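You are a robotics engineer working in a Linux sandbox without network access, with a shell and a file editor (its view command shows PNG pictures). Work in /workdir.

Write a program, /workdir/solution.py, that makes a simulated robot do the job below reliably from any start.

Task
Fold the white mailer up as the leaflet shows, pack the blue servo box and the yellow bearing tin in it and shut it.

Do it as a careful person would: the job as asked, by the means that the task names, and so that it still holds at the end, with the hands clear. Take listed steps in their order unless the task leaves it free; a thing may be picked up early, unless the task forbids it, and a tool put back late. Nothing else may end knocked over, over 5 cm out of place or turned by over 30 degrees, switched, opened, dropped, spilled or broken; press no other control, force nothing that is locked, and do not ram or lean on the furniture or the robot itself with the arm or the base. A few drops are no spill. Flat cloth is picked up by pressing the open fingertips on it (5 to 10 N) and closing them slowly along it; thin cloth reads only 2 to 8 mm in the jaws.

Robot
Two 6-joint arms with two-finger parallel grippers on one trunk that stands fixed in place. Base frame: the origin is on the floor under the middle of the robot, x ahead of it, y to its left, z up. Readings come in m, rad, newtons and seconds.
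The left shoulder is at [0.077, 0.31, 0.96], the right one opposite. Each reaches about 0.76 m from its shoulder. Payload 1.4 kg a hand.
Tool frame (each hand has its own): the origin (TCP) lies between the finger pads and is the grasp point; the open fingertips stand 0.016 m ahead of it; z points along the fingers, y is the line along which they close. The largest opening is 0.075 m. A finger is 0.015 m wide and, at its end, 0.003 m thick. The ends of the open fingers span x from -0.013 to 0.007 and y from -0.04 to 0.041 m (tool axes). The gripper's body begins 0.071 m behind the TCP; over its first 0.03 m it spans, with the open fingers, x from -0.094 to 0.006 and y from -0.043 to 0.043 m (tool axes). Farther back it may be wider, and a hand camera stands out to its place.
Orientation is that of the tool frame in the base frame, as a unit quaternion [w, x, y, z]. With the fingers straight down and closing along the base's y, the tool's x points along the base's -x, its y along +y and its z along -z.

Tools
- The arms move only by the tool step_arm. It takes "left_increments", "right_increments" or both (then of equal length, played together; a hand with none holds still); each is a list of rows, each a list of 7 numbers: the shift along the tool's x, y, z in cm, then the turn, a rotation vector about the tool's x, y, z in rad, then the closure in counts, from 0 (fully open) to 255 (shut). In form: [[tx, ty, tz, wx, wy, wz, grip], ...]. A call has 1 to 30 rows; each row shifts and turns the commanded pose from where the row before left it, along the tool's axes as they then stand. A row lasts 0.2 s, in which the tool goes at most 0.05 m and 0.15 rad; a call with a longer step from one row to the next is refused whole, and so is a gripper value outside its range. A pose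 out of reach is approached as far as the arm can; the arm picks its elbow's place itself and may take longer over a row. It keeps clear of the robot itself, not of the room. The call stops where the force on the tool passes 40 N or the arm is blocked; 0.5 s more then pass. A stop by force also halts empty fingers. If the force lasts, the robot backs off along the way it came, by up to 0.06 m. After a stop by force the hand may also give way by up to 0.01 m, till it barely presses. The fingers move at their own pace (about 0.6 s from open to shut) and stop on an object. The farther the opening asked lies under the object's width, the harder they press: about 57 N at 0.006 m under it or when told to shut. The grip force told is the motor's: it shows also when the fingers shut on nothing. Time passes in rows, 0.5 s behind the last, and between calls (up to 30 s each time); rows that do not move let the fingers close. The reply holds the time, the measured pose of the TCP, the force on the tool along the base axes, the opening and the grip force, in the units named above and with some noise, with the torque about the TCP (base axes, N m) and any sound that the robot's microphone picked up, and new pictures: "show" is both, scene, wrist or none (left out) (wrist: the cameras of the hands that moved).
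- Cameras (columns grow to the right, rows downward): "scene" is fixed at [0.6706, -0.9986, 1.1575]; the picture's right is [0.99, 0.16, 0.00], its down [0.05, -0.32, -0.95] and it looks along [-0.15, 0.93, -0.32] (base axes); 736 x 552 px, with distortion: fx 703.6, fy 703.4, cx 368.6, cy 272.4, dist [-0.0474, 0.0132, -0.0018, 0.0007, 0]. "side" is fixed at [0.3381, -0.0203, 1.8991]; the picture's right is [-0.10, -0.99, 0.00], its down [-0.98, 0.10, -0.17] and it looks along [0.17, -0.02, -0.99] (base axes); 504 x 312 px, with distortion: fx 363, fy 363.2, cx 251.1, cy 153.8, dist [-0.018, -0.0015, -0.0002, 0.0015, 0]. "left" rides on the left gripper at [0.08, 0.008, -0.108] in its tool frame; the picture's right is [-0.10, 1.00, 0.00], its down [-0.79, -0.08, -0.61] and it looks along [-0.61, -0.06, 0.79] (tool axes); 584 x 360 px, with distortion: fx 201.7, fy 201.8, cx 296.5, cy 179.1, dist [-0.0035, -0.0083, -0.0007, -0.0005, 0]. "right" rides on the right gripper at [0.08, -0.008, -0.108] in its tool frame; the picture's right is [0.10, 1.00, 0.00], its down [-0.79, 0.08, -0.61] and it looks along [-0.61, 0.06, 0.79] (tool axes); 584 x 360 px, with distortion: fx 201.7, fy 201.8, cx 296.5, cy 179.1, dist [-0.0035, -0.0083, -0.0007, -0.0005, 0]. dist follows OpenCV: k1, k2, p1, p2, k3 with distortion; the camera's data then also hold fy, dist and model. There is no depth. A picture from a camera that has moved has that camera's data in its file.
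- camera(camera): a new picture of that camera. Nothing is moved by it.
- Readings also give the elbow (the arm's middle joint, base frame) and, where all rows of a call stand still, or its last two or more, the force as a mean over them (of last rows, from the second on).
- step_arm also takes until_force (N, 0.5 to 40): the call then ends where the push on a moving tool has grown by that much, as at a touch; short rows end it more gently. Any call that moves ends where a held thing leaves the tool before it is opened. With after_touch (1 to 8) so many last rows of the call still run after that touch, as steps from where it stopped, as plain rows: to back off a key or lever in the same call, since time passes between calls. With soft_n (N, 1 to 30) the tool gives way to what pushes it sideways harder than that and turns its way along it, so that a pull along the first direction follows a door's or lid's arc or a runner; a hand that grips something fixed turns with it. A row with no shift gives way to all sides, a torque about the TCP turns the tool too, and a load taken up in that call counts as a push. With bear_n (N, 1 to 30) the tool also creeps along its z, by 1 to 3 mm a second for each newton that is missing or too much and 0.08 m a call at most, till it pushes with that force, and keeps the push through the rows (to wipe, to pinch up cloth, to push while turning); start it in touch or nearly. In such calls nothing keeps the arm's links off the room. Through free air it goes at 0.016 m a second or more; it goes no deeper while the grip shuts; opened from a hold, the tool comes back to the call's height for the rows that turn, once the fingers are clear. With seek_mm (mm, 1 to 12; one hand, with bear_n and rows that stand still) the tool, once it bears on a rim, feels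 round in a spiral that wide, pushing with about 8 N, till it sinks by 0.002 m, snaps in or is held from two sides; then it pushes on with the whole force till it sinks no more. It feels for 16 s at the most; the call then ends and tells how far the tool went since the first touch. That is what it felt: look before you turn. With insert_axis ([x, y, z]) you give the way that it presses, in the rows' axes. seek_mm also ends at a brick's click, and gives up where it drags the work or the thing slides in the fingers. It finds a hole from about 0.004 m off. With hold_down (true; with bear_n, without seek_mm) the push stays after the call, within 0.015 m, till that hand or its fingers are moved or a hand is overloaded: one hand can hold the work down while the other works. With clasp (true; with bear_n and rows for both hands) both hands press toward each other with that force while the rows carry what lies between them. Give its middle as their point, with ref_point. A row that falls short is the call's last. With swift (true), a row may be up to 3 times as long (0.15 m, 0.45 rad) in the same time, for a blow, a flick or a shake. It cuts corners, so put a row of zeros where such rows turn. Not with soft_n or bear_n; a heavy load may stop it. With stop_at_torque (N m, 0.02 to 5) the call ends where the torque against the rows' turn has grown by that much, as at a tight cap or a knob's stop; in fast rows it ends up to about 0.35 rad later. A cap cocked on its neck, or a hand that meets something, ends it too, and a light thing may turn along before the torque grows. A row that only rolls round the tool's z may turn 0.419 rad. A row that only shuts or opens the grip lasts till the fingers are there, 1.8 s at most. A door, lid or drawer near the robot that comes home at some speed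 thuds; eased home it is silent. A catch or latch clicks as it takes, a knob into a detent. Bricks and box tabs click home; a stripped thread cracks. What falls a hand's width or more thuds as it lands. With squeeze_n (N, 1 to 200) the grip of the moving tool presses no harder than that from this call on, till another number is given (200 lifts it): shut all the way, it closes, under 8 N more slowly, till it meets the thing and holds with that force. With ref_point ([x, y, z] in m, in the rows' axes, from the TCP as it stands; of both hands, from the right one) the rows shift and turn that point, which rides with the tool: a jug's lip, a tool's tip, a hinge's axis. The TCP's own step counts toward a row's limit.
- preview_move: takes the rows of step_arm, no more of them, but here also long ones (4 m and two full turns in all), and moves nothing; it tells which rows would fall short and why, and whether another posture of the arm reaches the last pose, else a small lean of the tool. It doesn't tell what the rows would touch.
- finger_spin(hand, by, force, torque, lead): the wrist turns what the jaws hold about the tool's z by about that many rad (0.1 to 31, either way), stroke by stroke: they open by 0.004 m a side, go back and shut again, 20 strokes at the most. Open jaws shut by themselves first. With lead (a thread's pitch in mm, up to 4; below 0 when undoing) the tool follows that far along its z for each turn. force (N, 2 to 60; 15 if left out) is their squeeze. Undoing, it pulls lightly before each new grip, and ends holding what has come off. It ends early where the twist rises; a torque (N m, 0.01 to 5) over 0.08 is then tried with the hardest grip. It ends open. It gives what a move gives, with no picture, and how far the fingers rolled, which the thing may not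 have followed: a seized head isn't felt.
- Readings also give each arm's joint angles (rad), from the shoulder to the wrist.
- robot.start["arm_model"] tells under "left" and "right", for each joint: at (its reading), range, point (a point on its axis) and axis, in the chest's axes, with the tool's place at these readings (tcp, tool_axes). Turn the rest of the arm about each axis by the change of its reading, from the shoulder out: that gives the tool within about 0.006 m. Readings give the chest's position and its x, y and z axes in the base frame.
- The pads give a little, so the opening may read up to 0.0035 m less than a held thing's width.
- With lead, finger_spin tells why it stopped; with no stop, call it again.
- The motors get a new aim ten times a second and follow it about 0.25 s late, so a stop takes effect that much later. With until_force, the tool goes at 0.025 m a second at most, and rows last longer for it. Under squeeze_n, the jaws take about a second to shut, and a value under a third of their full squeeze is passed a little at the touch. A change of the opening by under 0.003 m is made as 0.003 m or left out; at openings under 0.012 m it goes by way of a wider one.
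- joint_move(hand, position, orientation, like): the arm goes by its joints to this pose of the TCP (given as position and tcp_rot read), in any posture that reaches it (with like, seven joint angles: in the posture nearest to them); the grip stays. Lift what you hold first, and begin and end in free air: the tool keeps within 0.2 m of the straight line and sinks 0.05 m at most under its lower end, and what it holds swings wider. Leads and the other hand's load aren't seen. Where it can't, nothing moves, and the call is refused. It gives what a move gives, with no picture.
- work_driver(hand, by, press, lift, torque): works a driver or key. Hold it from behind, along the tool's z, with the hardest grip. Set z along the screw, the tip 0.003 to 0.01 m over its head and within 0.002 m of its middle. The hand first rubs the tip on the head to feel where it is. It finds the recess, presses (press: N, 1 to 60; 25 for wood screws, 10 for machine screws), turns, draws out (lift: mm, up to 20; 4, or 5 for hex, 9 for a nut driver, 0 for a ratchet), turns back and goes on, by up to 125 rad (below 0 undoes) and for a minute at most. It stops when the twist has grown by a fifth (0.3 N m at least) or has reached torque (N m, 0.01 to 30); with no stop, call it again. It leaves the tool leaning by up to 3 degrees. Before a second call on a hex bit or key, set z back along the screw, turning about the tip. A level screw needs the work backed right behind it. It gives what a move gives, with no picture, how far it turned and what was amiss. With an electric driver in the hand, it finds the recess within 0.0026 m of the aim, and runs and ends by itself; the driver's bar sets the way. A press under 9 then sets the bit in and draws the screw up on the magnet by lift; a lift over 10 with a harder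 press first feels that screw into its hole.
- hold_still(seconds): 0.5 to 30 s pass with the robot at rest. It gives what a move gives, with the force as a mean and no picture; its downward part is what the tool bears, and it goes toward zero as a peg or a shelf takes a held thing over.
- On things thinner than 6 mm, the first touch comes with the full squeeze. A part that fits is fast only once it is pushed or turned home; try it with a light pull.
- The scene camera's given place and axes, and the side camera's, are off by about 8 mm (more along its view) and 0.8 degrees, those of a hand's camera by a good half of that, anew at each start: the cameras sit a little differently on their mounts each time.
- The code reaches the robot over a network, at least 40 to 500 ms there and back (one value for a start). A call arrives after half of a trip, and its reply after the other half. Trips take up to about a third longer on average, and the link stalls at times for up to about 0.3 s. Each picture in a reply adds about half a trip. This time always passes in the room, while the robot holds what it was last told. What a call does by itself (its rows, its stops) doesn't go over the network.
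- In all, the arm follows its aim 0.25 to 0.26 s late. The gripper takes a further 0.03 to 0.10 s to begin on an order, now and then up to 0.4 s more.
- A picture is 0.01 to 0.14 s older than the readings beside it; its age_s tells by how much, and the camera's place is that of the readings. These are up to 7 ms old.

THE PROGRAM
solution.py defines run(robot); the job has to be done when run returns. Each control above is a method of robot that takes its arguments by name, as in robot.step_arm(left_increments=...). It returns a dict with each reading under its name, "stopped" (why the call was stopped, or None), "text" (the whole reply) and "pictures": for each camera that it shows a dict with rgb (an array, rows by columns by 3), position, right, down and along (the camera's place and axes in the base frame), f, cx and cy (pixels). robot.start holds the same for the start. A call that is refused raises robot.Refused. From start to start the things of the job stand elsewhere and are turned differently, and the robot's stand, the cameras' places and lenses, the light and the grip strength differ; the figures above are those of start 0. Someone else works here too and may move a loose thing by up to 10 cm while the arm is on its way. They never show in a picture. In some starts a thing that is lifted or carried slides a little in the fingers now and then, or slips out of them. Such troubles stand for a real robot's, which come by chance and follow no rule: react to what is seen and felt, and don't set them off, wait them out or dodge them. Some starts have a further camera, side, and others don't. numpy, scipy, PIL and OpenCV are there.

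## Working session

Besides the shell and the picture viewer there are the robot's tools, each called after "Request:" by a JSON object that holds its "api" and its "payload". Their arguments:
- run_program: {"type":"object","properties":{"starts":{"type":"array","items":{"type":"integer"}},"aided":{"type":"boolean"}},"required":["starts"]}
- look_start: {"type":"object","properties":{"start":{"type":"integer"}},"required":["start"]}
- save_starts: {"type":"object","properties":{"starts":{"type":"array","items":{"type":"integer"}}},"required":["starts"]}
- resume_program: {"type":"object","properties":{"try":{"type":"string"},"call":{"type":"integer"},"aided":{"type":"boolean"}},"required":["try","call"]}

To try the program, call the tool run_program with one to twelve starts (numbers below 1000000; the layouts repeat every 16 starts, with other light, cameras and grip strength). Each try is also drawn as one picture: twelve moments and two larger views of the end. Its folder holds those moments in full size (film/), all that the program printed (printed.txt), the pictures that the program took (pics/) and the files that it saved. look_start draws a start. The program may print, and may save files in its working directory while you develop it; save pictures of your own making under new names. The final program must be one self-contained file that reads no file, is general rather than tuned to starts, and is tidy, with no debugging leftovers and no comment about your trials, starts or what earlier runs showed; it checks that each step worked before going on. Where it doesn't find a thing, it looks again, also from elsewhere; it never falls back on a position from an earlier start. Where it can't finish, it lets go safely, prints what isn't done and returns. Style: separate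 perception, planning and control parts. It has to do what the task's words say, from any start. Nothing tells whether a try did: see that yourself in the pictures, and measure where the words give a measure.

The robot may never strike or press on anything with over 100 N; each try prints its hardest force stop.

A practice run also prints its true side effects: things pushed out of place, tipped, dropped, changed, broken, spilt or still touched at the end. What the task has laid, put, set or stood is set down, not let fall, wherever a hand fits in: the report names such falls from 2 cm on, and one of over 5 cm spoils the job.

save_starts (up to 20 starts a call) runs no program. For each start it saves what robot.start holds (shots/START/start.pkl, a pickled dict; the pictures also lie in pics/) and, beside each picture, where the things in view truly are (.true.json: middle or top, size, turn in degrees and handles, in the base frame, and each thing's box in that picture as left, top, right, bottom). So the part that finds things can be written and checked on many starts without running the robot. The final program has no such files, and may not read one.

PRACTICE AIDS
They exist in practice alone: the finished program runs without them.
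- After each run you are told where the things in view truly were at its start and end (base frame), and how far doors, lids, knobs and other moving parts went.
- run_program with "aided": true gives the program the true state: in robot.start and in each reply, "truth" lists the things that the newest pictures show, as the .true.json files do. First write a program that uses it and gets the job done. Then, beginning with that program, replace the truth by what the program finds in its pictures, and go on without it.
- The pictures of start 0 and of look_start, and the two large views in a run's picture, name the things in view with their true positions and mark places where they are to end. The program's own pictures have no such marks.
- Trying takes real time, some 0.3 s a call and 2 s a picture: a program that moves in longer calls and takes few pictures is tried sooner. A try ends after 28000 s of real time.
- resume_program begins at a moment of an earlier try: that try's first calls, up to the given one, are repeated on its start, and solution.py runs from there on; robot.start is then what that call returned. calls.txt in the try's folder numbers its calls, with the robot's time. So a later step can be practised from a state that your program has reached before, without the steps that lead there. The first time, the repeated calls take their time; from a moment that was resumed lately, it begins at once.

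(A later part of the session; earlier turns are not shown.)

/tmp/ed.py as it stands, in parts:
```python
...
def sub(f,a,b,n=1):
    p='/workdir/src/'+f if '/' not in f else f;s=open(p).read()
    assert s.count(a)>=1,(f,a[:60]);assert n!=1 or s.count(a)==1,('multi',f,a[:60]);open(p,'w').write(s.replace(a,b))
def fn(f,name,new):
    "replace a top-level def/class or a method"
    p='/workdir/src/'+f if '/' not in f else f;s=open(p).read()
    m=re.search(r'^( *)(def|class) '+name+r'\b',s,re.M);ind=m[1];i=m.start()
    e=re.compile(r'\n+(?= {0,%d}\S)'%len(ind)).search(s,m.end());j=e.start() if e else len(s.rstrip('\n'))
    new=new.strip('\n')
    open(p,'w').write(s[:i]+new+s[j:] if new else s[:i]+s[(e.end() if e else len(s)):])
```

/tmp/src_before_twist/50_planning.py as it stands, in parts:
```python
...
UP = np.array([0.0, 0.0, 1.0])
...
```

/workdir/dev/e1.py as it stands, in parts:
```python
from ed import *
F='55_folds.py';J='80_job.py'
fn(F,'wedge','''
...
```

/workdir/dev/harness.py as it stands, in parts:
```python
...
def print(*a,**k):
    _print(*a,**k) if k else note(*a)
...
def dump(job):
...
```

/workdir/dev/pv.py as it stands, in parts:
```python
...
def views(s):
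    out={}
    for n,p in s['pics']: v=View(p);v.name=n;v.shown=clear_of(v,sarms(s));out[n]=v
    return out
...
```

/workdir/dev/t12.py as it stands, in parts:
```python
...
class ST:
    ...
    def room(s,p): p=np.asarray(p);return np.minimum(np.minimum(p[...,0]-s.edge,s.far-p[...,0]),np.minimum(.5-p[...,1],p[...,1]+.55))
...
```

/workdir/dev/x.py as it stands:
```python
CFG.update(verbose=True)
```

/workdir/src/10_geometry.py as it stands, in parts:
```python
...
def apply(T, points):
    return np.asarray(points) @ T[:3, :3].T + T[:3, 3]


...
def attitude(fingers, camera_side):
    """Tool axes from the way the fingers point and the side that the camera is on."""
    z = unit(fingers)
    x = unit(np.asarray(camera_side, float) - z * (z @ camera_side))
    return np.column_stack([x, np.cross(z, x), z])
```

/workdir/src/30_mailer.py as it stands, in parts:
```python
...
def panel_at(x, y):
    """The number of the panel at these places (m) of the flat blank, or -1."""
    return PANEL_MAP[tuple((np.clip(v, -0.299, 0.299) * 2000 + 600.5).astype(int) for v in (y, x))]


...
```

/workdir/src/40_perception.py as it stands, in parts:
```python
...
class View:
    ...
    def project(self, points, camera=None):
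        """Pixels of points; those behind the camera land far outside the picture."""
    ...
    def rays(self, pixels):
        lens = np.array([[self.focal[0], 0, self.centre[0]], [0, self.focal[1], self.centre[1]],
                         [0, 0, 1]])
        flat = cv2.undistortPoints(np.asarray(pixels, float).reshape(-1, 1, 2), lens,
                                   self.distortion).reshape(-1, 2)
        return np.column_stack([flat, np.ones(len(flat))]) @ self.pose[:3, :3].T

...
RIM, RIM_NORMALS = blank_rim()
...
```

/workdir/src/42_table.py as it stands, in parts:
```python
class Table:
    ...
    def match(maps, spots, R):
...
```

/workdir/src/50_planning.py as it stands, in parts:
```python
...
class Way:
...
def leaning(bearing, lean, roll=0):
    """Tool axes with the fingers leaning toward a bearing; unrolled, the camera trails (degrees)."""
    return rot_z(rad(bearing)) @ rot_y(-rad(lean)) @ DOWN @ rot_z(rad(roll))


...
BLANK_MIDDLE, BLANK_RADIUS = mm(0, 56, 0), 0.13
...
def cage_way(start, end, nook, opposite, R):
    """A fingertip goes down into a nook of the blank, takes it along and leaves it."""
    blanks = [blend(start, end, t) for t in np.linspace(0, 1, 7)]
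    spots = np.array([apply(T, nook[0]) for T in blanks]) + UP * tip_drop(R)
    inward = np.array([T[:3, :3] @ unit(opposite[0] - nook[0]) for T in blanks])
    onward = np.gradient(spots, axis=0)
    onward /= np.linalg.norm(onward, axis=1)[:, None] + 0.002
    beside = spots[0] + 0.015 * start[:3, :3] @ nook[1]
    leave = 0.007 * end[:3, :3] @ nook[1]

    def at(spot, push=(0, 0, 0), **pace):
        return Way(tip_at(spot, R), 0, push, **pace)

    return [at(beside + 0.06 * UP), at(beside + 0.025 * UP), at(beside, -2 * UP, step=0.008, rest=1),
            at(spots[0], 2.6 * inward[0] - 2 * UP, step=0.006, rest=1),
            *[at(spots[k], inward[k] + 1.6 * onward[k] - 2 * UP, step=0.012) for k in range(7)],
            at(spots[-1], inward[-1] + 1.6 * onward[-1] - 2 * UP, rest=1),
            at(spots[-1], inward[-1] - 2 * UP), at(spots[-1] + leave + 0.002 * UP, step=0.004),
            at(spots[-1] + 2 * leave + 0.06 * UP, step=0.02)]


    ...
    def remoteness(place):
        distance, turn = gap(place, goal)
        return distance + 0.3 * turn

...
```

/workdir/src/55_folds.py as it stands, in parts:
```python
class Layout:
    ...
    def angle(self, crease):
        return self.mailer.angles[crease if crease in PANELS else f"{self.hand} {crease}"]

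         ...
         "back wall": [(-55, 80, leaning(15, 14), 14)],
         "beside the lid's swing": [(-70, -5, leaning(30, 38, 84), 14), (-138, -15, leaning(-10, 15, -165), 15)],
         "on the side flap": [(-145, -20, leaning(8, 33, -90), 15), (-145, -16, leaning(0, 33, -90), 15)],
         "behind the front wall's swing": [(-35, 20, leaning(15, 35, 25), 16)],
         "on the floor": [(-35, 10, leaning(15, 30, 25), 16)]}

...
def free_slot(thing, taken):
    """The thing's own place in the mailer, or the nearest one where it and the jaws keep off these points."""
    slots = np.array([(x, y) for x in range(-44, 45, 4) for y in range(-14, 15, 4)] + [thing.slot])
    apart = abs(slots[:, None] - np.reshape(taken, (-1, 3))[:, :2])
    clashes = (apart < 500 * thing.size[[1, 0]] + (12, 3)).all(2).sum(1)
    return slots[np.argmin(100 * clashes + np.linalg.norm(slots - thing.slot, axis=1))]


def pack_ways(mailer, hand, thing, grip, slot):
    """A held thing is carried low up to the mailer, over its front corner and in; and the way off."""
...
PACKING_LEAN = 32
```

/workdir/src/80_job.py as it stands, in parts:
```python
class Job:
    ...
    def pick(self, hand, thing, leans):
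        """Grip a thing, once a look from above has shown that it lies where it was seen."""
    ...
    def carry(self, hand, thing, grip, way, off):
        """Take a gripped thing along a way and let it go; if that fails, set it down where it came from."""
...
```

```bash
cd /workdir/dev; cat > e_.py <<'E'
from ed import *
sub('55_folds.py','(-70, -5, leaning(30, 38, 84), 14)','(-70, -5, leaning(30, 38, 84), 13)')
sub('55_folds.py','[(-35, 10, leaning(15, 30, 25), 16)]','[(-33, 7, leaning(16, 30, 26), 16)]')
E
python3 e_.py; cd ..; cat src/10_geometry.py; sed -n 86,200p src/20_arm.py; cat src/70_survey.py; cat src/[0-9]*.py > /tmp/all.py; python3 - <<'E'
import ast,re
s=open('/tmp/all.py').read();t=ast.parse(s)
names=set()
for n in ast.walk(t):
    if isinstance(n,(ast.FunctionDef,ast.ClassDef)): names.add(n.name)
for n in t.body:
    if isinstance(n,ast.Assign):
        for x in ast.walk(n.targets[0]):
            if isinstance(x,ast.Name): names.add(x.id)
    if isinstance(n,(ast.Import,ast.ImportFrom)): names|={a.asname or a.name for a in n.names}
print('unused',[n for n in names if len(re.findall(r'\b'+n+r'\b',s))<2])
print('long',sum(len(l)>120 for l in s.split('\n')),max(map(len,s.split('\n'))),len(s.split('\n')))
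print([l for l in s.split('\n') if re.match(r'# [A-Z]',l) and len(l)<40])
E
```

```text
import re
from contextlib import suppress
from itertools import chain

import cv2
import numpy as np
from scipy.ndimage import binary_fill_holes, distance_transform_edt, gaussian_filter, map_coordinates
from scipy.optimize import least_squares, linprog
from scipy.spatial.transform import Rotation

# ======================================================================================
# Geometry
# ======================================================================================

rad, deg = np.radians, np.degrees
HANDS = ("left", "right")
SIDE = {"left": -1, "right": 1}
OTHER = {"left": "right", "right": "left"}
TABLE_Z = 0.74
UP = np.array([0.0, 0.0, 1.0])


class Unfinished(Exception):
    """The job cannot go on; the message says what is not done."""


class Hindered(Exception):
    """A move was stopped or cannot be made; the step may be tried anew."""


def mm(*values):
    return np.array(values, float) / 1000


def spaced(reach, step):
    """Even steps to both sides of zero."""
    return step * np.arange(-round(reach / step), round(reach / step) + 1)


def polar(radius, angle):
    return radius * np.array([np.cos(rad(angle)), np.sin(rad(angle))])


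def unit(v):
    v = np.asarray(v, float)
    return v / np.linalg.norm(v)


def wrap(angle):
    return (angle + np.pi) % (2 * np.pi) - np.pi


def rot_x(a):
    c, s = np.cos(a), np.sin(a)
    return np.array([[1, 0, 0], [0, c, -s], [0, s, c]])


def rot_y(a):
    c, s = np.cos(a), np.sin(a)
    return np.array([[c, 0, s], [0, 1, 0], [-s, 0, c]])


def rot_z(a):
    c, s = np.cos(a), np.sin(a)
    return np.array([[c, -s, 0], [s, c, 0], [0, 0, 1]])


def rot_exp(w):
    return cv2.Rodrigues(np.array(w, float))[0]


def rot_log(R):
    return Rotation.from_matrix(R).as_rotvec()


def pose(p=(0, 0, 0), R=None):
    """A 4 x 4 rigid transform."""
    T = np.eye(4)
    T[:3, 3] = p
    if R is not None:
        T[:3, :3] = R
    return T


def nudge(v):
    """The small transform given by a shift and a rotation vector."""
    return pose(v[:3], rot_exp(v[3:]))


def inverse(T):
    return pose(-T[:3, :3].T @ T[:3, 3], T[:3, :3].T)


def apply(T, points):
    return np.asarray(points) @ T[:3, :3].T + T[:3, 3]


def on_table(x, y, yaw):
    return pose((x, y, TABLE_Z), rot_z(yaw))


def yaw_of(T):
    return np.arctan2(T[1, 0], T[0, 0])


def gap(A, B):
    """Distance and angle between two poses."""
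    return np.linalg.norm(A[:3, 3] - B[:3, 3]), np.linalg.norm(rot_log(A[:3, :3].T @ B[:3, :3]))


def blend(A, B, t):
    turn = rot_exp(t * rot_log(A[:3, :3].T @ B[:3, :3]))
    return pose(A[:3, 3] + t * (B[:3, 3] - A[:3, 3]), A[:3, :3] @ turn)


def attitude(fingers, camera_side):
    """Tool axes from the way the fingers point and the side that the camera is on."""
    z = unit(fingers)
    x = unit(np.asarray(camera_side, float) - z * (z @ camera_side))
    return np.column_stack([x, np.cross(z, x), z])


    return 9.81 * (axes[:, 1] * moment[:, 0] - axes[:, 0] * moment[:, 1])


class ArmModel:
    """Where a hand and its camera truly are for given motor readings.

    The errors are rows of six: joint offsets, sag per newton metre, gain, the play in
    the gears, the place of the arm's root, and the camera's seat on the hand.
    """

    SPREAD = np.array([[0.03] * 6,
                       [0.001, 0.002, 0.002, 0.015, 0.015, 0.001],
                       [0.006] * 6,
                       [0.002, 0.001, 0.001, 0.001, 0.001, 0.001],
                       [0.004] * 3 + [0.004] * 3,
                       [0.007] * 3 + [0.008] * 3])
    MIDDLE = np.array([0.6, 1.0, 1.3, 0.9, np.pi / 2, 0.0])

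    def __init__(self, hand, seat):
        self.hand, self.seat = hand, seat
        self.errors = np.zeros((6, 6))

    def _joint_error(self, q, heading, load=None):
        offset, sag, gain, play = self.errors[:4]
        load = weight_load(self.hand, q) if load is None else load
        return offset + sag * load + gain * (q - self.MIDDLE) + play * heading

    def _root(self):
        root = pose(arm_root(self.hand))
        return root @ nudge(self.errors[4]) @ inverse(root)

    def tool(self, q, heading=0.0, load=None):
        return self._root() @ forward(self.hand, q + self._joint_error(q, heading, load))

    def camera_in_tool(self):
        return pose(self.errors[5, :3]) @ self.seat @ pose(R=rot_exp(self.errors[5, 3:]))

    def joints(self, T, heading=0.0):
        """The motor readings at which the TCP truly has this pose."""
        wanted = backward(self.hand, inverse(self._root()) @ T)
        q = wanted - self.errors[0]
        return wanted - self._joint_error(q, heading)

    def within_reach(self, T):
        """The pose itself or, past a joint's end, the nearest one with the fingertips in place."""
        q, low, high = self.joints(T), JOINT_LOW + 0.02, JOINT_HIGH - 0.02
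        if joint_room(q) > 0.02:
            return T

        def misfit(q):
            near = self.tool(q)
            return np.concatenate([30 * (apply(near, TIP) - apply(T, TIP)), rot_log(near[:3, :3].T @ T[:3, :3])])

        start = np.clip(q, low + 0.001, high - 0.001)
        return self.tool(least_squares(misfit, start, bounds=(low, high), max_nfev=15).x)


def park_pose(hand):
    return pose((0.25, -0.40 * SIDE[hand], 0.96), DOWN)


def lookout_pose(hand):
    return pose((0.44, -0.33 * SIDE[hand], 0.98), leaning(0, 15))


def survey_poses(arm, blank, count, start):
    """Varied poses from which a hand's camera sees the blank, each reachable from the last."""
    chance = np.random.default_rng(0)
    middle = apply(blank, mm(0, 30, 0))
    poses, last = [], start
    for _ in range(20000):
        p = middle + [chance.uniform(-0.13, 0.08), chance.uniform(-0.13, 0.13), chance.uniform(0.06, 0.16)]
        bearing = np.arctan2(*(p - arm_root(arm.hand))[1::-1])
        lean, swing = chance.uniform(-45, 20), chance.uniform(-45, 45)
        roll = chance.uniform(20, 95) * (-1)**len(poses)
        tool = pose(p, rot_z(bearing) @ rot_y(rad(lean)) @ rot_x(rad(swing)) @ rot_z(rad(roll)) @ DOWN)
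        eye, sight = apply(tool, mm(80, 0, -108)), tool[:3, :3] @ [-0.45, 0, 0.89]
        spot = eye + sight * (TABLE_Z - eye[2]) / min(sight[2], -0.1)
        low = apply(tool, [mm(-95, -70, -55), mm(-95, 70, -55), mm(100, 0, -110)])[:, 2].min()
        if sight[2] > -0.7 or np.linalg.norm(spot - middle) > 0.08 or low < TABLE_Z + 0.06 or p[0] > 0.52:
            continue
        if ease(arm, [blend(last, tool, t) for t in np.linspace(1, 0.1, 10)]) > 1:
            poses.append(tool)
            last = tool
            if len(poses) == count:
                break
    return poses


def sight_blank(hands):
    """The flat blank's rough place, and the room's cameras' pictures and sightings of it."""
    views = {name: hands.look(name) for name in hands.cameras if name not in HANDS}
    blank, match = search_blank(views.values())
    if match < 0.2:
        blank, match = search_blank([*views.values(), *map(hands.look, HANDS)])
    if match < 0.2:
        raise Hindered("no camera shows it")
    sightings = {name: Sighting(view, search_blank([view], blank)[0]) for name, view in views.items()}
    return blank, views, {name: seen for name, seen in sightings.items() if seen.count}


def has_moved(views, before, after):
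    """Whether the blank lies elsewhere in the pictures of the room's cameras."""
    shifts = [np.linalg.norm(views[name].project(RIM, before[name].camera) - views[name].project(RIM, after[name].camera), axis=1).mean()
              for name in before if name in after]
    return max(shifts, default=0) > 1.2


def look_round(hands, hand, blank):
    """Pictures of the blank from many poses of one hand, with the joints' readings and headings."""
    shots, lags = [], []
    hover = pose((0.33, -0.2 * SIDE[hand], 0.9), DOWN)
    hands.move({hand: hover})
    for tool in survey_poses(hands.arms[hand], blank, 8, hover):
        hands.move({hand: Way(tool, rest=1)})
        shots.append((hands.look(hand), hands.joints(hand), hands.heading[hand].copy()))
        lags.append((backward(hand, hands.command[hand]) - hands.joints(hand)) * hands.heading[hand])
    hands.friction[hand] = (np.median(lags, 0) + JOINT_FRICTION) / 2
    hands.move({hand: [hover, park_pose(hand)]})
    return shots


def survey(hands):
    """Find the flat blank and learn from it where hands and cameras truly are.

    Returns the blank's place and all the pictures taken, with their true poses.
    """
    hands.move({hand: Way(park_pose(hand), OPENING) for hand in HANDS})
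    blank, views, sightings = sight_blank(hands)
    places, records, fingertips, shots = [blank], [], {}, {}
    for hand in HANDS:
        for _ in range(3):
            shots[hand], before = look_round(hands, hand, places[-1]), sightings
            blank, views, sightings = sight_blank(hands)
            if not has_moved(views, before, sightings):
                break
            places.append(blank)
        for view, q, heading in shots[hand]:
            seen = Sighting(view, search_blank([view], places[-1])[0])
            if seen.count:
                records.append((hand, q, heading, seen, len(places) - 1))
        pixels = find_fingertips([view for view, *_ in shots[hand]], hands.arms[hand].seat)
        if pixels is not None:
            fingertips[hand] = (shots[hand][0][0], pixels)
    places, misfits = calibrate(hands.arms, records, fingertips, places)
    hands.recalibrated()
    for hand in HANDS:
        if sum(record[0] == hand and misfit < 7 for record, misfit in zip(records, misfits)) < 4:
            raise Hindered(f"the {hand} hand's pictures of it disagree")
    for name, seen in sightings.items():
        hands.fixed[name] = views[name].pose = places[-1] @ seen.camera
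    for hand, arm in hands.arms.items():
        for view, q, heading in shots[hand]:
            view.pose = arm.tool(q, heading) @ arm.camera_in_tool()
    pictures = [view for hand in HANDS for view, *_ in shots[hand]] + [views[name] for name in sightings]
    return places[-1], pictures + [hands.look(hand) for hand in HANDS]


unused ['run']
long 32 145 2456
['# Geometry', '# Arm model', '# Perception', '# Planning', '# Control']
```

```bash
cd /workdir; sed -n 33,58p src/55_folds.py; sed -n 100,135p src/55_folds.py; sed -n 158,235p src/55_folds.py;  sed -n 250,338p src/55_folds.py; sed -n 371,399p src/55_folds.py
```

```text
        frame, turn = self.crease(crease), rot_x(rad(angle))
        tip = 1000 * apply(frame, mm(along, 0, 1.5) + turn @ mm(0, radius, -off))
        return self.way(tip, R, 0, frame[:3, :3] @ turn @ [sideways, -inward, push], **pace)


FREE = 1000 * Way.FREE


def seconds(time):
    """The rows that a rest of this length takes."""
    return int(5 * time)


def raised(way, height, **pace):
    return Way(pose(mm(0, 0, height)) @ way.tool, way.opening, **pace)


def withdrawn(way, distance, **pace):
    return Way(way.tool @ pose(mm(0, 0, -distance)), way.opening, **pace)


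def ready_way(at, nearer=0):
    """Beside the mailer and above its walls, with the hand's camera on it."""
    return at.way((nearer - 190, -25 - nearer / 4, 140 + nearer / 4), leaning(0, 42 - nearer / 10, -90), step=FREE, rest=2)


    """The way to bend an inner wall up with the hand as upright as its reach allows."""
    return first_free(arm, (score_way(at, tilt, flip) for tilt in sorted(range(-35, 36, 5), key=abs) for flip in (0, 1)))[0]


def tipping_way(at, wall, tilt, peak):
    """While a wall is held to the table the blank is tipped up by an inner wall, which bends that wall's crease.

    Returns the way to the grip, the way up and half back, and the way off for when the wall is let go.
    """
    crease = at.crease(wall) @ pose(UP * BOARD / 2)

    def jaws(middle, lean, gap, angle=0, **pace):
        tipped = at.within(crease @ pose(R=rot_x(rad(-angle))) @ inverse(crease))
        return side_jaws(tipped, middle, lean, gap, along=34 if wall == "front wall" else -20, tilt=tilt, **pace)

    def grip(angle, rest=0):
        return jaws((90, 25), 45, 0, angle, step=15, rest=rest)

    return ([jaws((145, 75), 50, 34, step=FREE), jaws((142, 38), 55, 34, step=20), jaws((140, 23), 55, 34, rest=1),
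             jaws((98, 22), 55, 34, rest=1), jaws((93, 23), 50, 20), grip(0, 5)],
            [grip(peak / 3), grip(peak / 1.5), grip(peak, seconds(2.5)), grip(0.75 * peak), grip(peak / 2)],
            [grip(peak / 4), grip(0), jaws((93, 24), 50, 34, rest=2), jaws((140, 45), 52, 34, step=15), jaws((150, 85), 50, 34, step=25)])


def plan_tipping(arm, at, wall):
    """The way to tip the blank farthest that the arm takes freely."""
    peaks, tilts = ((66, 58, 50), range(0, -31, -6)) if wall == "front wall" else ((50,), (20, 15, 25, 10, 30))
    return max((tipping_way(at, wall, tilt, peak) for peak in peaks for tilt in tilts),
               key=lambda ways: min(ease(arm, sum(ways, [])), 1.2))


def behind_lid(at, angle, along=-60, off=8, lean=60, push=1.2, **more):
    R = leaning(10 - 10 * min(angle / 60, 1), lean, -85)
    return at.behind("back wall", along, 124, angle, off, R, push, **more)



    return [behind_lid(at, start, -170, push=0, step=FREE), behind_lid(at, start, push=0, step=25),
            *[behind_lid(at, angle) for angle in (70, 90, 110, 125)], behind_lid(at, 138, rest=2),
            on_wall(138, 105, 1.3, 0.8), on_wall(138, 90, 1.5, 1), on_wall(138, 70, 2, 1.3),
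            on_wall(138, 47, 3, 1.8, rest=2), on_wall(146, 47, 8), on_wall(153, 47, 14, rest=seconds(4)),
            on_wall(140, 47, 3), on_wall(135, 70, 1, -0.5), on_wall(132, 105, 0.8, -0.5),
            *lid_leave_way(at, (125, 105, 85, 70))]


def front_wall_way(at, bearing):
    """The front wall is pushed well past upright, as it springs back."""
    now = at.angle("front wall")

    def on_wall(angle, radius, off, push=0, **pace):
        toward = np.interp(angle, (55, 132), (bearing, 14))
        return at.behind("front wall", 42, radius, angle, off, leaning(toward, 42, toward - 8), push,
                         inward=-0.6 * (0 < push < 3), **pace)

    under = [on_wall(12, 74, 8, step=6, rest=1), on_wall(max(now, 23), 54, 15, 0.7, rest=1)] if now < 45 else [on_wall(now - 22, 54, 12)]
    rise = [on_wall(angle, radius, off, push) for angle, radius, off, push in (
        (38, 52, 13, 1.5), (55, 50, 10, 2), (75, 51, 7, 2.3), (95, 51, 7, 2.4), (115, 51, 7, 2.4),
        (132, 49, 7, 2.4), (146, 47, 7, 8)) if angle > now + 5]
    rise[1].slack = 0.015
    back = [on_wall(angle, 49, 7, step=25) for angle in (110, 80, 66)]
    return [raised(under[0], 85), raised(under[0], 20, step=0.025), *under, *rise,
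            on_wall(153, 47, 7, 14, rest=seconds(3.5)), on_wall(138, 48, 7, 2), *back,
            raised(back[-1], 65, step=0.025)]


def plan_front_wall(arm, at):
    """The way with the finger as far under the front wall as the robot's trunk allows."""
    return first_free(arm, (front_wall_way(at, bearing) for bearing in (45, 39, 33, 27)), 0.8)[0]


def front_wall_hold_way(at):
    """The jaws hold the front wall upright and press the box to the table; and their way off.

    Where the wall leans out, its ears stand too high for a side wall to roll over them.
    """
    def jaws(y, z, gap, push=0, x=-45, **pace):
        return at.way((x, y, z), rot_x(rad(1.5)) @ leaning(0, 25), gap, (0, 0, -push), **pace)

    return ([jaws(-63, 105, 56, x=-70, step=FREE), jaws(-63, 75, 56), jaws(-63, 28, 56), jaws(-57, 28, 0, rest=6), jaws(-57, 28, 0, 14, rest=1)],
            [jaws(-57, 28, 0, 1), jaws(-60, 30, 40, rest=3), jaws(-60, 75, 40, step=20), jaws(-60, 105, 40, x=-70, step=FREE)])


def upright_way(at):
    """The back wall, which gives a little when its ears are folded, is pushed upright."""
    return [behind_lid(at, 62, -175, push=0, step=FREE), behind_lid(at, 62, push=0, step=25), behind_lid(at, 80, push=0.3),
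            behind_lid(at, 93, push=0.6, rest=3), *lid_leave_way(at, (68,))]


def ear_way(at, ear, radius):
    """An ear is pushed round toward its wall, as it springs back.

    The finger pushes low down, so that the wall stays up, and rises on the way, so that the ear
    does not scrape over the side flap.
    """
    def on_ear(angle, push=0, **pace):
        along = 72 + np.interp(angle, (0, 30, 60, 100, 147), (0, 6, 8, 6, 0))
        if ear == "front ear":
            return at.behind(ear, -along, radius, angle, 8, leaning(np.interp(angle, (0, 100), (20, -5)), 40), push, **pace)
        R = leaning(np.interp(angle, (0, 60, 90), (-5, 28, 40)), np.interp(angle, (90, 140), (45, 55)), -88)
        return at.behind(ear, along, radius, angle, 8, R, push, **pace)

    first, last = at.angle(ear) - 26, 147 if ear == "front ear" else 156
    angles = np.linspace(first, last, int((last - first) / 25) + 2)
    sweep = [on_ear(angle, np.interp(angle, (first, first + 20, 120, 143), (0, 30, 34, 55)) / radius) for angle in angles]
    sweep[-1].rest, sweep[np.searchsorted(angles, 50)].slack = seconds(2.5), 0.02
    back = [on_ear(angle, step=25) for angle in (110, 65)]
    if ear == "front ear":
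        return [raised(sweep[0], 65), *sweep, *back, raised(back[-1], 75, step=0.025)]
    outward = at.way((-1, 0, 0), DOWN).tool[:3, 3] - at.way((0, 0, 0), DOWN).tool[:3, 3]
    beside = Way(pose(45 * outward) @ sweep[0].tool, 0, step=0.025)
    return [at.way((-170, 0, 95), leaning(0, 45, -60), step=FREE), raised(beside, 30), beside, *sweep, *back,
            at.way((-170, -5, 95), leaning(20, 45, -70), step=25)]



def side_finger(at, spot, angle=0, push=(0, 0), lean=55, **pace):
    """Shut fingertips at a spot that turns with the outer wall, as their push does."""
    turn = rot_z(rad(angle))[:2, :2]
    return side_jaws(at, turn @ spot + [0, 1.5], lean, 0, turn @ push, tilt=angle / 4, **pace)


def side_lift_way(at):
    """A finger slips under the raised inner wall and bends the outer wall's crease.

    It bears on the inner wall's root, as that crease would give way otherwise.
    """
    return [side_finger(at, (145, 70), lean=50, step=FREE), side_finger(at, (142, 27), lean=50, step=25),
            side_finger(at, (138, 8), lean=50), side_finger(at, (100, 8), 0, (-0.5, 0), lean=50),
            side_finger(at, (72, 8), 0, (-1.5, 0.3), rest=1),
            *[side_finger(at, (72, 7), angle, (-1.2, push), lean=58, rest=rest)
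              for angle, push, rest in ((12, 1.8, 1), (30, 1.3, 0), (50, 1.2, 0), (70, 1.2, 5))],
            side_finger(at, (76, 0), 45, step=15), side_finger(at, (80, 0), 28, step=15), side_finger(at, (125, 85), lean=45, step=20)]


def side_stand_way(at):
    """A finger slips under the outer wall's ridge and pushes the wall upright, from where it springs back half way."""
    return [side_finger(at, (115, 70), step=FREE), side_finger(at, (100, 27), step=25), side_finger(at, (90, 7)),
            side_finger(at, (66, 7), 0, (-0.5, 0)), side_finger(at, (54, 8), 0, (-1.2, 0.3), rest=1),
            *[side_finger(at, (50, -4.5), angle, (0, push), rest=rest) for angle, push, rest in (
                (25, 1.2, 0), (45, 1.2, 0), (68, 1.5, 0), (90, 2.2, seconds(2)), (65, 0, 0), (35, 0, 0))],
            side_finger(at, (105, 70), step=25)]


def ridge_crease_way(at):
    """The jaws take the inner wall at its root and bend the crease above the outer wall.

    Returns the way to the grip, the bending, and the way off.
    """
    def jaws(middle, lean, gap, press=0, **pace):
        return side_jaws(at, middle, lean, gap, (-press / 3, -press), along=-36, tilt=17, **pace)

    def astride(outer, bearing, depth, gap, **pace):
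        return jaws(ridge(outer) - polar(depth, bearing), 90 - bearing, gap, **pace)

    outer, bearing = at.angle("outer wall"), min(inner_wall_slope(at), 72)
    depth = min(9, (ridge(outer)[1] - polar(20, bearing)[0] - 9) / np.sin(rad(bearing)))
    return ([astride(outer, bearing, -78, 40, step=FREE), astride(outer, bearing, depth, 40, step=12, rest=2),
             jaws((55, 20), 25, 30), jaws((57, 12), 16, 23, 1, rest=1), jaws((57, 6), 13, 22, 2, step=4),
             jaws((57, 6), 13, 22, 6, rest=1), jaws((57, 4), 16, 0, 8, rest=6)],
            [jaws((57, 4), 16, 0, 8, rest=2), jaws((57, 4), 2, 0, 6, rest=1), jaws((57, 4), -12, 0, 6, rest=seconds(2))],
            [astride(8, 103, -3, 35, rest=2), side_jaws(at, (66, 100), 5, 35, along=-45, step=20)])


def inner_wall_slope(at):
    return sum(at.angle(crease) for crease in SIDE_CREASES)


def round_side(at, angles, low, high, push=(0, 0), room=(0, 0), **pace):
    """One finger behind the outer wall, low mm up it, and one behind the inner wall, high mm up it."""
    outer, top, inner = np.cumsum(angles)
    below = polar(low, outer) + [0, 1.5] + polar(2 + room[0], outer - 90)
    above = ridge(outer) + polar(6.9, top) + polar(high, inner) + polar(2 + room[1], inner - 90)
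    span = below - above
    lean = min(deg(np.arctan2(-span[1], span[0])), 57)
    over_table = (above[1] - 14) / np.sin(rad(lean)) if lean > 45 else np.inf
    return upper_finger(at, above, lean, min(np.hypot(*span), over_table, 72), push, **pace)


def side_raise_way(at):
    """The outer wall goes up, with the inner wall leaning in from its top."""
    now = np.array([at.angle(crease) for crease in SIDE_CREASES])
    start = round_side(at, now, 50, 42, room=(10, 16), step=15, rest=1)
    way = [withdrawn(start, 55), start]
    for outer in np.arange(80, now[0] + 4, -15)[::-1]:
        bent = np.minimum((outer - now[0]) / 30, 1)
        angles = [outer, *(now[1:] + bent * (np.maximum(now[1:], (58, 12)) - now[1:]))]
        way.append(round_side(at, angles, 43, 43, (-outer / 80, 0), (0, max(outer - 40, 0) / 5)))
    return way + [round_side(at, (90, 60, 12), 42, 45, (-2, 0), (0, 8), rest=2)]


def side_roll_way(at):
    """The inner wall is rolled over the ears and down."""
    return [round_side(at, (90, 75, 22), 42, 45, (-2, -0.5), rest=2), round_side(at, (90, 80, 40), 38, 42, (-2, -1), rest=2),
            round_side(at, (90, 80, 62), 28, 45, (-1, -1), rest=2), round_side(at, (90, 78, 78), 14, 48, (0, -1), rest=2),
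            side_jaws(at, (-8, 12), 0, 28, (0, -1), rest=1)]


def side_straddle_way(at):
    """The jaws come down over a side wall that is rolled over already."""
    return [side_jaws(at, (-8, 100), 0, 60, step=FREE), side_jaws(at, (-8, 20), 0, 60, step=12),
            side_jaws(at, (-8, 14), 0, 28, (0, -1), rest=1)]


    gap = 70 if askew or slant < -0.06 else 44
    return ([lid_jaws(lid, 100, -gap / 2, gap, step=FREE), lid_jaws(lid, 62, -gap / 2, gap, step=FREE),
             lid_jaws(lid, -25, -gap / 2, gap, step=15), lid_jaws(lid, -25, 0, 0, rest=4)],
            [lid_jaws(lid, -25, -8 - gap / 2, gap, rest=2), lid_jaws(lid, 50, -8 - gap / 2, gap, step=20),
             lid_jaws(at, 100, -20, gap, step=FREE)])


def plan_drag(arms, mailer):
    """The hand that grips the lid most freely and squarely, and its ways on and off."""
    choices = [(hand, lid_hold_way(Layout(mailer, hand), askew), askew) for askew in (0, -12, 12, -24, 24, -34, 34)
               for hand in HANDS if mailer.angles[f"{hand} lid wing"] < 45]
    if not choices:
        raise Hindered("the wings are in the way")
    return max(choices, key=lambda choice: min(ease(arms[choice[0]], choice[1][0][1:]), 0.5) - abs(choice[2]) / 30)[:2]


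def tuck_crease_way(at):
    """The jaws take the tuck flap from the side and bend it forward."""
    def jaws(angle, x, gap, radius=14, step=15, rest=0):
        frame = on_lid(at).within(pose(mm(0, 0, 109.8), rot_x(rad(angle))))
        return frame.way((-x, 0, radius), leaning(0, 60, 0), gap, step=step, rest=rest)

    return [jaws(0, 190, 40, 40, FREE), jaws(0, 110, 40, 30, 20), jaws(0, 52, 40), jaws(0, 52, 0, rest=5),
            jaws(25, 52, 0), jaws(50, 52, 0), jaws(75, 52, 0, rest=4), jaws(45, 52, 0), jaws(42, 52, 30, rest=2),
            jaws(42, 120, 30, 40, 20), jaws(30, 180, 30, 40, FREE)]


def wing_way(at):
    """The front finger folds a wing against the lid, where the jaws then hold it.
```

```bash
cd /workdir; head -30 src/30_mailer.py; for f in src/30* src/4*; do echo "## $f"; grep -nE "^(def|class|#|[A-Z_]+ =)" $f | cut -c1-100 | paste -sd'|' | sed 's/def //g' | cut -c1-1200; done; awk 'length>120{print FILENAME": "FNR": "length}' src/*.py | paste -sd' '; sed -n 100,225p src/45_tracking.py
```

```text
# ======================================================================================
# The mailer: its die line in mm, from the middle of the floor, x right, y toward the lid
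# ======================================================================================

BOARD = 0.003


def mirrored(outline):
    return [(-x, y) for x, y in outline[::-1]]


def both_halves(half):
    return list(half) + mirrored(half)


def flipped(outline):
    return [(x, -y) for x, y in outline[::-1]]


EAR = [(95, 60.3), (144.7, 60.3), (147.9, 63.5), (147.9, 98.7), (124, 112.3), (95, 114.6)]
WING = [(87.3, 118.7), (101, 122), (112.2, 130.3), (124.7, 143.9), (137.8, 165.2),
        (137.8, 202.2), (87.3, 219.6)]
TUCK = [(83.4, 225.3), (83.4, 258.5), (80.8, 267.5), (73.3, 275.2), (63.5, 277.8)]
NOTCH = [(0, -106), (7.5, -108.5), (11.5, -116.8)]

# name: (parent, a point on the crease, the crease's direction, outline anticlockwise)
PANELS = {
    "floor": (None, None, None, both_halves([(98.3, -56.5), (98.3, 56.5)])),
    "front wall": ("floor", (0, -56.5), (-1, 0),
                   mirrored(NOTCH[1:]) + NOTCH + [(95, -116.8), (95, -56.5), (-95, -56.5),
## src/30_mailer.py
1:# ======================================================================================|2:# The mailer: its die line in mm, from the middle of the floor, x right, y toward the lid|3:# ======================================================================================|5:BOARD = 0.003|8:mirrored(outline):|12:both_halves(half):|16:flipped(outline):|20:EAR = [(95, 60.3), (144.7, 60.3), (147.9, 63.5), (147.9, 98.7), (124, 112.3), (95, 114.6)]|21:WING = [(87.3, 118.7), (101, 122), (112.2, 130.3), (124.7, 143.9), (137.8, 165.2),|23:TUCK = [(83.4, 225.3), (83.4, 258.5), (80.8, 267.5), (73.3, 275.2), (63.5, 277.8)]|24:NOTCH = [(0, -106), (7.5, -108.5), (11.5, -116.8)]|26:# name: (parent, a point on the crease, the crease's direction, outline anticlockwise)|27:PANELS = {|49:CREASES = [name for name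 in PANELS if name != "floor"]|50:SIDE_CREASES = ("outer wall", "wall top", "inner wall")|51:LOCKED = {"outer wall": 90, "wall top": 83, "inner wall": 98, "front ear": 90, "back ear": 90,|55:panel_poses(angles):|66:PARENTS = [list(PANELS).index(parent) if parent else -1 for parent, *_ in PANELS.values()]|67:PANEL_MAP = np.full((1200, 1200), -1, np.int8)|72:panel_at(x, y):|77:blank_mask(x, y):
## src/40_perception.py
1:# ======================================================================================|2:# Perception|3:# ======================================================================================|5:class View:|52:sample(image, pixels, order=1):|56:opened(mask, size):|61:search_blank(views, near=None):|96:strongest_step(steps, offsets):|104:class Sighting:|151:FINGERTIP_CORNERS = np.array([mm(6.0, -38.8, 14.0), mm(6.0, 38.8, 14.0)])|154:find_fingertips(views, seat):|171:calibrate(arms, records, fingertips, places):
## src/42_table.py
1:class Table:|34:surface_patches(thing, step=0.004):|50:colour_of(view, thing):|58:find_thing(views, thing, mailer):
## src/45_tracking.py
1:mailer_samples(edge_step=7.0, face_step=0.016):|22:ON_EDGE = OUTWARD.any(1)|23:SPANS = np.where(ON_EDGE[:, None], np.cross(UP, OUTWARD), UP) * EXTENT[:, None]|24:DIRECTIONS = 24|27:edge_maps(image, faint, clear):|40:visible_parts(poses, eye):|69:block(xs, ys, zs):|73:arm_parts(hand, tool, opening):|85:covered(view, parts, margin):|94:clear_of(view, arms):|102:wood_level(view, shown):|109:class Evidence:|142:weigh(evidence, mailer, coarse=False, shifts=np.zeros((1, 3))):|149:# A state is the shift (mm) and turn (degrees) from a guess's place, and the angles.|150:STATE = ["x", "y", "yaw", *Mailer(None).angles]|151:RANGES = {"tilt": (0, 85), "front wall": (0, 135), "back wall": (0, 140), "lid":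 (-15, 95), "tuc|155:JOINT_MOVES = [{"y": 1, "back wall": 0.5}, {"y": 1, "back wall": 0.5, "front wall": -1}, {"back |158:MOVES = np.array([[move.get(name, 0) for name in STATE]|162:class Fit:|210:track(views, before, aim, fixed=()):
src/42_table.py: 7: 127 src/42_table.py: 62: 131 src/45_tracking.py: 60: 121 src/45_tracking.py: 104: 130 src/45_tracking.py: 136: 128 src/45_tracking.py: 213: 126 src/50_planning.py: 176: 126 src/55_folds.py: 56: 123 src/55_folds.py: 101: 124 src/55_folds.py: 121: 138 src/55_folds.py: 140: 121 src/55_folds.py: 141: 128 src/55_folds.py: 176: 137 src/55_folds.py: 200: 145 src/55_folds.py: 201: 127 src/55_folds.py: 206: 123 src/55_folds.py: 219: 124 src/55_folds.py: 225: 122 src/55_folds.py: 267: 135 src/55_folds.py: 295: 121 src/55_folds.py: 328: 125 src/55_folds.py: 329: 122 src/55_folds.py: 340: 121 src/55_folds.py: 348: 136 src/55_folds.py: 353: 134 src/55_folds.py: 370: 132 src/55_folds.py: 457: 136 src/55_folds.py: 499: 121 src/60_control.py: 153: 133 src/70_survey.py: 47: 137 src/80_job.py: 181: 130 src/80_job.py: 383: 121


def wood_level(view, shown):
    """How pale the table looks."""
    pixels = view.project(np.array([(x, y, TABLE_Z) for x in np.arange(0.33, 0.6, 0.015) for y in np.arange(-0.33, 0.33, 0.015)]))
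    pale = sample(view.paleness, pixels[sample(shown, pixels, 0) > 0])
    return np.percentile(pale, 30) if len(pale) else -1


class Evidence:
    """How well one picture bears out a state of the mailer."""

    def __init__(self, view):
        things = np.max([colour_of(view, thing) for thing in THINGS], 0)
        self.view, shown = view, view.shown & (1 - cv2.dilate(things, np.ones((5, 5), np.uint8)))
        bright = edge_maps(view.blue, 0.012, 0.07)
        edges = 0.6 * edge_maps(view.paleness, 0.005, 0.025) + 0.6 * bright + 0.4 * np.roll(bright, DIRECTIONS // 2, 2)
        edges *= shown[..., None]
        usual = cv2.blur(edges, (19, 19))
        fine, coarse = cv2.GaussianBlur(edges, (7, 7), 1.4), cv2.blur(cv2.blur(edges, (5, 5)), (7, 7))
        self.edges = [(shown[..., None] * (np.minimum(gain * (near - usual), most) - 0.14)).astype(np.float16)
                      for near, gain, most in ((fine, 3.7, 0.9), (coarse, 8, 0.55))]
        self.wood = cv2.blur(shown * np.clip((wood_level(view, shown) + 0.1 - view.paleness) / 0.06, 0, 1), (5, 5))

    def _cells(self, points, shifts):
        pixels = np.clip(self.view.project(points + shifts[:, None]) + 0.5, 0, self.view.size - 1).astype(int)
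        return pixels[..., 1], pixels[..., 0]

    def weigh(self, poses, coarse, shifts):
        """The evidence for each shift of the panels; and that on each piece of their outer edges."""
        edges, faces = visible_parts(poses, self.view.pose[:3, 3])
        points, spans, either_way = (v[::2 if len(shifts) > 100 else 1] for v in edges)
        patches, solid_angles = (v[::2 if len(shifts) > 100 else 1] for v in faces)
        du, dv = np.subtract(*self.view.project(np.stack([points + spans / 2, points - spans / 2]))).T
        k = np.round(np.arctan2(-du, dv) * DIRECTIONS / (2 * np.pi)).astype(int)
        v, u = self._cells(points, shifts)
        ahead, reverse = (self.edges[coarse][v, u, (k + turn) % DIRECTIONS].astype(np.float32) for turn in (0, DIRECTIONS // 2))
        pro = np.where(either_way, 0.5 * (ahead + reverse), ahead) @ np.minimum(np.hypot(du, dv), 6)
        contra = self.wood[self._cells(patches, shifts)] @ np.minimum(solid_angles * self.view.focal[0]**2, 200)
        return pro - 0.04 * contra, ahead[0, ~either_way & (ahead[0] != 0)]


def weigh(evidence, mailer, coarse=False, shifts=np.zeros((1, 3))):
    """The evidence of all pictures for each shift of a mailer; and its mean along the outer edges."""
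    poses = np.array(list(mailer.poses().values()))
    scores, outer = zip(*(picture.weigh(poses, coarse, shifts) for picture in evidence))
    return sum(scores), np.concatenate(outer).sum() / (sum(map(len, outer)) + 30)


# A state is the shift (mm) and turn (degrees) from a guess's place, and the angles.
STATE = ["x", "y", "yaw", *Mailer(None).angles]
RANGES = {"tilt": (0, 85), "front wall": (0, 135), "back wall": (0, 140), "lid": (-15, 95), "tuck flap": (-10, 110),
          "front ear": (-50, 130), "back ear": (-50, 130), "lid wing": (-20, 175),
          "outer wall": (0, 95), "wall top": (0, 90), "inner wall": (0, 100)}
LOW, HIGH = np.array([RANGES.get(re.sub("^left |^right ", "", name), (-np.inf, np.inf)) for name in STATE]).T
JOINT_MOVES = [{"y": 1, "back wall": 0.5}, {"y": 1, "back wall": 0.5, "front wall": -1}, {"back wall": 1, "tilt": 1},
               {"back wall": 1, "lid": -1.5}, {"lid": 1, "tuck flap": -2},
               *[{f"{hand} outer wall": 1, f"{hand} {crease}": -1} for hand in HANDS for crease in SIDE_CREASES[1:]]]
MOVES = np.array([[move.get(name, 0) for name in STATE]
                  for move in [*({name: 0.3 if name == "yaw" else 1} for name in STATE), *JOINT_MOVES]])


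class Fit:
    """The state of the mailer near a guess that the pictures bear out best.

    Each angle may lie about its spread off the guess, and stays if that is zero.
    """

    def __init__(self, evidence, guess, spreads):
        self.evidence, self.place = evidence, guess.place
        self.guess = self.state = np.array([guess.angles.get(name, 0) for name in STATE])
        self.spreads = np.array([spreads.get(name, 10) for name in STATE])

    def mailer(self, state=None):
        x, y, yaw, *angles = self.state if state is None else state
        return Mailer(self.place @ pose(mm(x, y, 0), rot_z(rad(yaw))), dict(zip(STATE[3:], angles)))

    def score(self, coarse, state=None):
        off = ((self.state if state is None else state) - self.guess) / np.maximum(self.spreads, 1)
        return weigh(self.evidence, self.mailer(state), coarse)[0][0] - 12 * np.log1p(off[3:]**2).sum()

    def quality(self):
        return weigh(self.evidence, self.mailer())[1]

    def slide(self, shifts, turns):
        """Take the best place on a grid of shifts (mm) and turns (degrees)."""
        shifts, mailer = np.array([mm(x, y, 0) for x in shifts for y in shifts]), self.mailer()
        turned = [Mailer(self.place @ pose(R=rot_z(rad(turn))), mailer.angles) for turn in turns]
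        scores = np.array([weigh(self.evidence, mailer, True, shifts)[0] for mailer in turned])
        turn, shift = np.unravel_index(scores.argmax(), scores.shape)
        self.place = pose(shifts[shift]) @ turned[turn].place

    def scan(self, coarse, offsets, moves, least_spread=1):
        """Take the best state along one move after the other."""
        for move in moves:
            if self.spreads[move != 0].min() >= least_spread:
                tries = self.state + offsets[:, None] * move
                tries = tries[((tries >= np.minimum(LOW, self.state)) & (tries <= np.maximum(HIGH, self.state))).all(1)]
                self.state = max(tries, key=lambda state: self.score(coarse, state))

    def search(self, shifts, turns):
        self.slide(shifts, turns)
        self.scan(True, spaced(120, 5), MOVES[~MOVES[:, :3].any(1)], least_spread=7)
        self.slide(spaced(12, 3), spaced(3, 1.5))
        self.scan(True, spaced(30, 6), MOVES[~MOVES[:, :3].any(1)])
        for coarse, reach, step in ((True, 9, 3), (False, 8, 2), (False, 2, 1), (False, 0.7, 0.7)):
            self.scan(coarse, spaced(reach, step), MOVES)
        return self


def track(views, before, aim, fixed=()):
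    """The mailer as it is now, or None. It was as before, and an action may have brought some angles to an aim."""
    evidence, after = [Evidence(view) for view in views], before.folded(aim)
    spreads = {name: 0 if name in fixed else 4 + abs(after.angles[name] - angle) / 2 for name, angle in before.angles.items()}
    for hand in HANDS:
        # The wall's top is too narrow to tell its two creases apart.
        top, inner = f"{hand} wall top", f"{hand} inner wall"
        if top not in aim or inner not in aim:
            spreads[inner if top in aim else top] = 0
    guesses, fits = [before, after] if max(spreads.values()) > 9 else [after], []
    for shifts, turns in ((spaced(36, 4), spaced(9, 3)), (spaced(130, 6.5), spaced(180, 5))):
        fits += [Fit(evidence, guess, spreads).search(shifts, turns) for guess in guesses]
        fit = max(fits, key=lambda fit: fit.score(True) + fit.score(False))
        if fit.quality() > 0.19:
            break
    return fit.mailer() if fit.quality() > 0.12 else None
```

```bash
cd /workdir/dev; grep -c "attitude(" ../src/*.py | grep -v ":0"; cat > e_.py <<'E'
from ed import *
import glob
BAR='# '+'='*86
def head(f,title):
    p='/workdir/src/'+f;s=open(p).read()
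    if s.startswith(BAR): s=s.split('\n',3)[3].lstrip('\n')
    open(p,'w').write(f'{BAR}\n# {title}\n{BAR}\n\n'+s)
head('40_perception.py','Perception: the flat blank, and the calibration of cameras and arms on it')
head('42_table.py','Perception: the table and the things to pack')
head('45_tracking.py','Perception: the partly folded mailer')
head('50_planning.py','Planning: ways, reach, and sliding the blank')
head('55_folds.py','Planning: the ways that hold, fold, pack and shut the mailer')
head('60_control.py','Control: the hands')
head('70_survey.py','Control: the first look round')
head('80_job.py','Control: the job')
p='/workdir/src/10_geometry.py';s=open(p).read()
open(p,'w').write('''"""Folds the white mailer, packs the blue servo box and the yellow bearing tin in it, and shuts it.

The flat blank, whose die line is known, serves as the target on which cameras and arms are calibrated.
From then on a hinged model of the mailer is fitted to new pictures after each action, and the hands'
ways are laid out on that model. Card springs back, so each crease is bent well past its final angle.
"""

'''+s)
fn('10_geometry.py','attitude','')
# wrap long lines at the last comma outside the innermost brackets that fits
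def wrap(line):
    if len(line)<=120: return [line]
    stack=[];cands=[];q=None
    for i,c in enumerate(line[:120]):
        if c=='"': q=not q
        if q: continue
        if c in'([{': stack.append(i)
        elif c in')]}':
            if stack: stack.pop()
            else: stack=[]
        elif i>45 and ((c==',' and line[i+1]==' ') or line[i:i+5]==' for ' ):
            cands.append((len(stack)-(.5 if c==' ' else 0),-i,i+1 if c==',' else i,stack[-1]+1 if stack else None))
    cont=not line.lstrip().split(' ')[0].isidentifier() or line.count(')')+line.count(']')>line.count('(')+line.count('[') or line.rstrip().endswith(',')
    cands=[c for c in cands if c[3] is not None or cont]
    if not cands: print('MANUAL',line);return [line]
    _,_,i,ind=min(cands);ind=len(line)-len(line.lstrip()) if ind is None else ind
    return [line[:i]]+wrap(' '*ind+line[i:].lstrip())
import ast
for p in sorted(glob.glob('/workdir/src/*.py')):
    s=open(p).read();out=[]
    for l in s.split('\n'):
        w=wrap(l);out+=w
        if len(w)>1: print('\n'.join(w))
    t='\n'.join(out).rstrip('\n')+'\n\n\n'
    assert ast.dump(ast.parse(t))==ast.dump(ast.parse(s)),p
    open(p,'w').write(t)
E
python3 e_.py | cut -c1-125 | grep -A0 -E "MANUAL"; awk 'length>120{print FILENAME": "FNR": "$0}' ../src/*.py; awk 'match($0,/^ +/) && RLENGTH>44{print FILENAME": "FNR": "$0}' ../src/*.py
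```

```text
../src/10_geometry.py:1
MANUAL                                                                                                    BLANK_MIDDLE)) > 0.
--
MANUAL     """The double wall is squeezed till its tabs stand over their slots; then the jaws tip inward, which draws them do
../src/50_planning.py: 177:                                                                                                    BLANK_MIDDLE)) > 0.06]
../src/55_folds.py: 359:     """The double wall is squeezed till its tabs stand over their slots; then the jaws tip inward, which draws them down.
../src/30_mailer.py: 31:                                                   (-95, -116.8)]),
../src/45_tracking.py: 65:                                                                                                                  None]
../src/50_planning.py: 21:                                                         ((-94, 8), (-48, 48), (-54, -84)),
../src/50_planning.py: 22:                                                         ((-74, -14), (-28, 28), (-120, -160, -200)))
../src/50_planning.py: 177:                                                                                                    BLANK_MIDDLE)) > 0.06]
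../src/60_control.py: 110:                                              orientation=self.reply[f"{hand}_tcp_rot"],
../src/60_control.py: 111:                                              like=self.reply[f"{hand}_joint angles"]))
../src/70_survey.py: 52:                                                                                                  after[name].camera),
../src/70_survey.py: 53:                                                                                                  axis=1).mean()
../src/80_job.py: 389:                                                      free_slot(thing, np.vstack(taken))))
```

```bash
cd /workdir/src; sed -n 63,66p 45_tracking.py; sed -n 175,178p 50_planning.py; sed -n 49,55p 70_survey.py; sed -n 386,390p 80_job.py; grep -n "harmless = " -A2 60_control.py
```

```text
    depth = -eyes[:, 2:] / (rays[..., 2] + 1e-12)
    hit = panel_at(eyes[:, :1] + depth * rays[..., 0], eyes[:, 1:2] + depth * rays[..., 1]) == np.arange(len(R))[:,
                                                                                                                 None]
    hit[own, np.arange(len(use))] = hit[across, np.arange(len(use))] = False
            for part in (1, 0.7, 0.45, 0.25, 0) for shift in (1, 0.5, 0) for ahead in (0, -20, -45, 30)]
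    ends = [end for end in ends if remoteness(end) < 0.85 * remoteness(blank) and table.room(apply(end,
                                                                                                   BLANK_MIDDLE)) > 0.06]
    for end in sorted(ends, key=lambda end: remoteness(end) + (not sweeps_clear(table, blank, end))):
def has_moved(views, before, after):
    """Whether the blank lies elsewhere in the pictures of the room's cameras."""
    shifts = [np.linalg.norm(views[name].project(RIM, before[name].camera) - views[name].project(RIM,
                                                                                                 after[name].camera),
                                                                                                 axis=1).mean()
              for name in before if name in after]
    return max(shifts, default=0) > 1.2
            taken = [footprint(other, self.places[other], self.mailer) for other in THINGS if other is not thing]
            grip, _ = self.pick(hand, thing, (PACKING_LEAN, 20))
            self.carry(hand, thing, grip, *pack_ways(self.mailer, hand, thing, grip,
                                                     free_slot(thing, np.vstack(taken))))

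139:                harmless = re.search(BARELY_SHORT, stop["text"]) or not carrying and re.search(SLIPPED, stop["text"])
140-                if not harmless:
141-                    raise Hindered((stop["stopped"] or "a pose was out of reach").split(" (the readings")[0])
```

```bash
cd /workdir/dev; cat > e_.py <<'E'
from ed import *
import re
def rx(f,a,b):
    p='/workdir/src/'+f;s=open(p).read();t,n=re.subn(a,lambda m:b,s,flags=re.S);assert n==1,(f,a,n);open(p,'w').write(t)
rx('45_tracking.py',r'    hit = panel_at\(eyes.*?None\]\n','''    met = panel_at(eyes[:, :1] + depth * rays[..., 0], eyes[:, 1:2] + depth * rays[..., 1])
    hit = met == np.arange(len(R))[:, None]
''')
rx('50_planning.py',r'    ends = \[end for end in ends if.*?> 0.06\]\n','''    ends = [end for end in ends
            if remoteness(end) < 0.85 * remoteness(blank) and table.room(apply(end, BLANK_MIDDLE)) > 0.06]
''')
rx('70_survey.py',r'    shifts = \[np.linalg.*?> 1.2\n','''    shifts = [views[name].project(RIM, before[name].camera) - views[name].project(RIM, after[name].camera)
              for name in before if name in after]
    return any(np.linalg.norm(shift, axis=1).mean() > 1.2 for shift in shifts)
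''')
rx('80_job.py',r'            grip, _ = self.pick\(hand, thing, \(PACKING_LEAN, 20.*?taken\)\)\)\)\n','''            slot = free_slot(thing, np.vstack(taken))
            grip, _ = self.pick(hand, thing, (PACKING_LEAN, 20))
            self.carry(hand, thing, grip, *pack_ways(self.mailer, hand, thing, grip, slot))
''')
sub('55_folds.py','The double wall is squeezed till its tabs stand over their slots; then the jaws tip inward, which draws them down.','The double wall is squeezed till its tabs stand over their slots; tipping the jaws inward draws them down.')
sub('50_planning.py','''*[at(spots[k], inward[k] + 1.6 * onward[k] - 2 * UP, step=0.012) for k in range(7)],''','''*[at(spots[k], inward[k] + 1.6 * onward[k] - 2 * UP, step=0.012, slack=0.03 if k == 2 else None)
              for k in range(7)],''')
E
python3 e_.py; cd ..; grep -n "way\[:-3\]" -B2 -A3 src/80_job.py; dev/mk dev/x.py
```

```text
227-            if self.mailer.angles["back wall"] < 45:
228-                ways, end = plan_slide(self.hands.arms, self.mailer, goal, self.table)
229:                self.hands.move({hand: way[:-3] for hand, way in ways.items()}, squeeze=30)
230-                self.hands.settle(*HANDS)
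231-                self.hands.move({hand: way[-3:] for hand, way in ways.items()})
232-            else:
```

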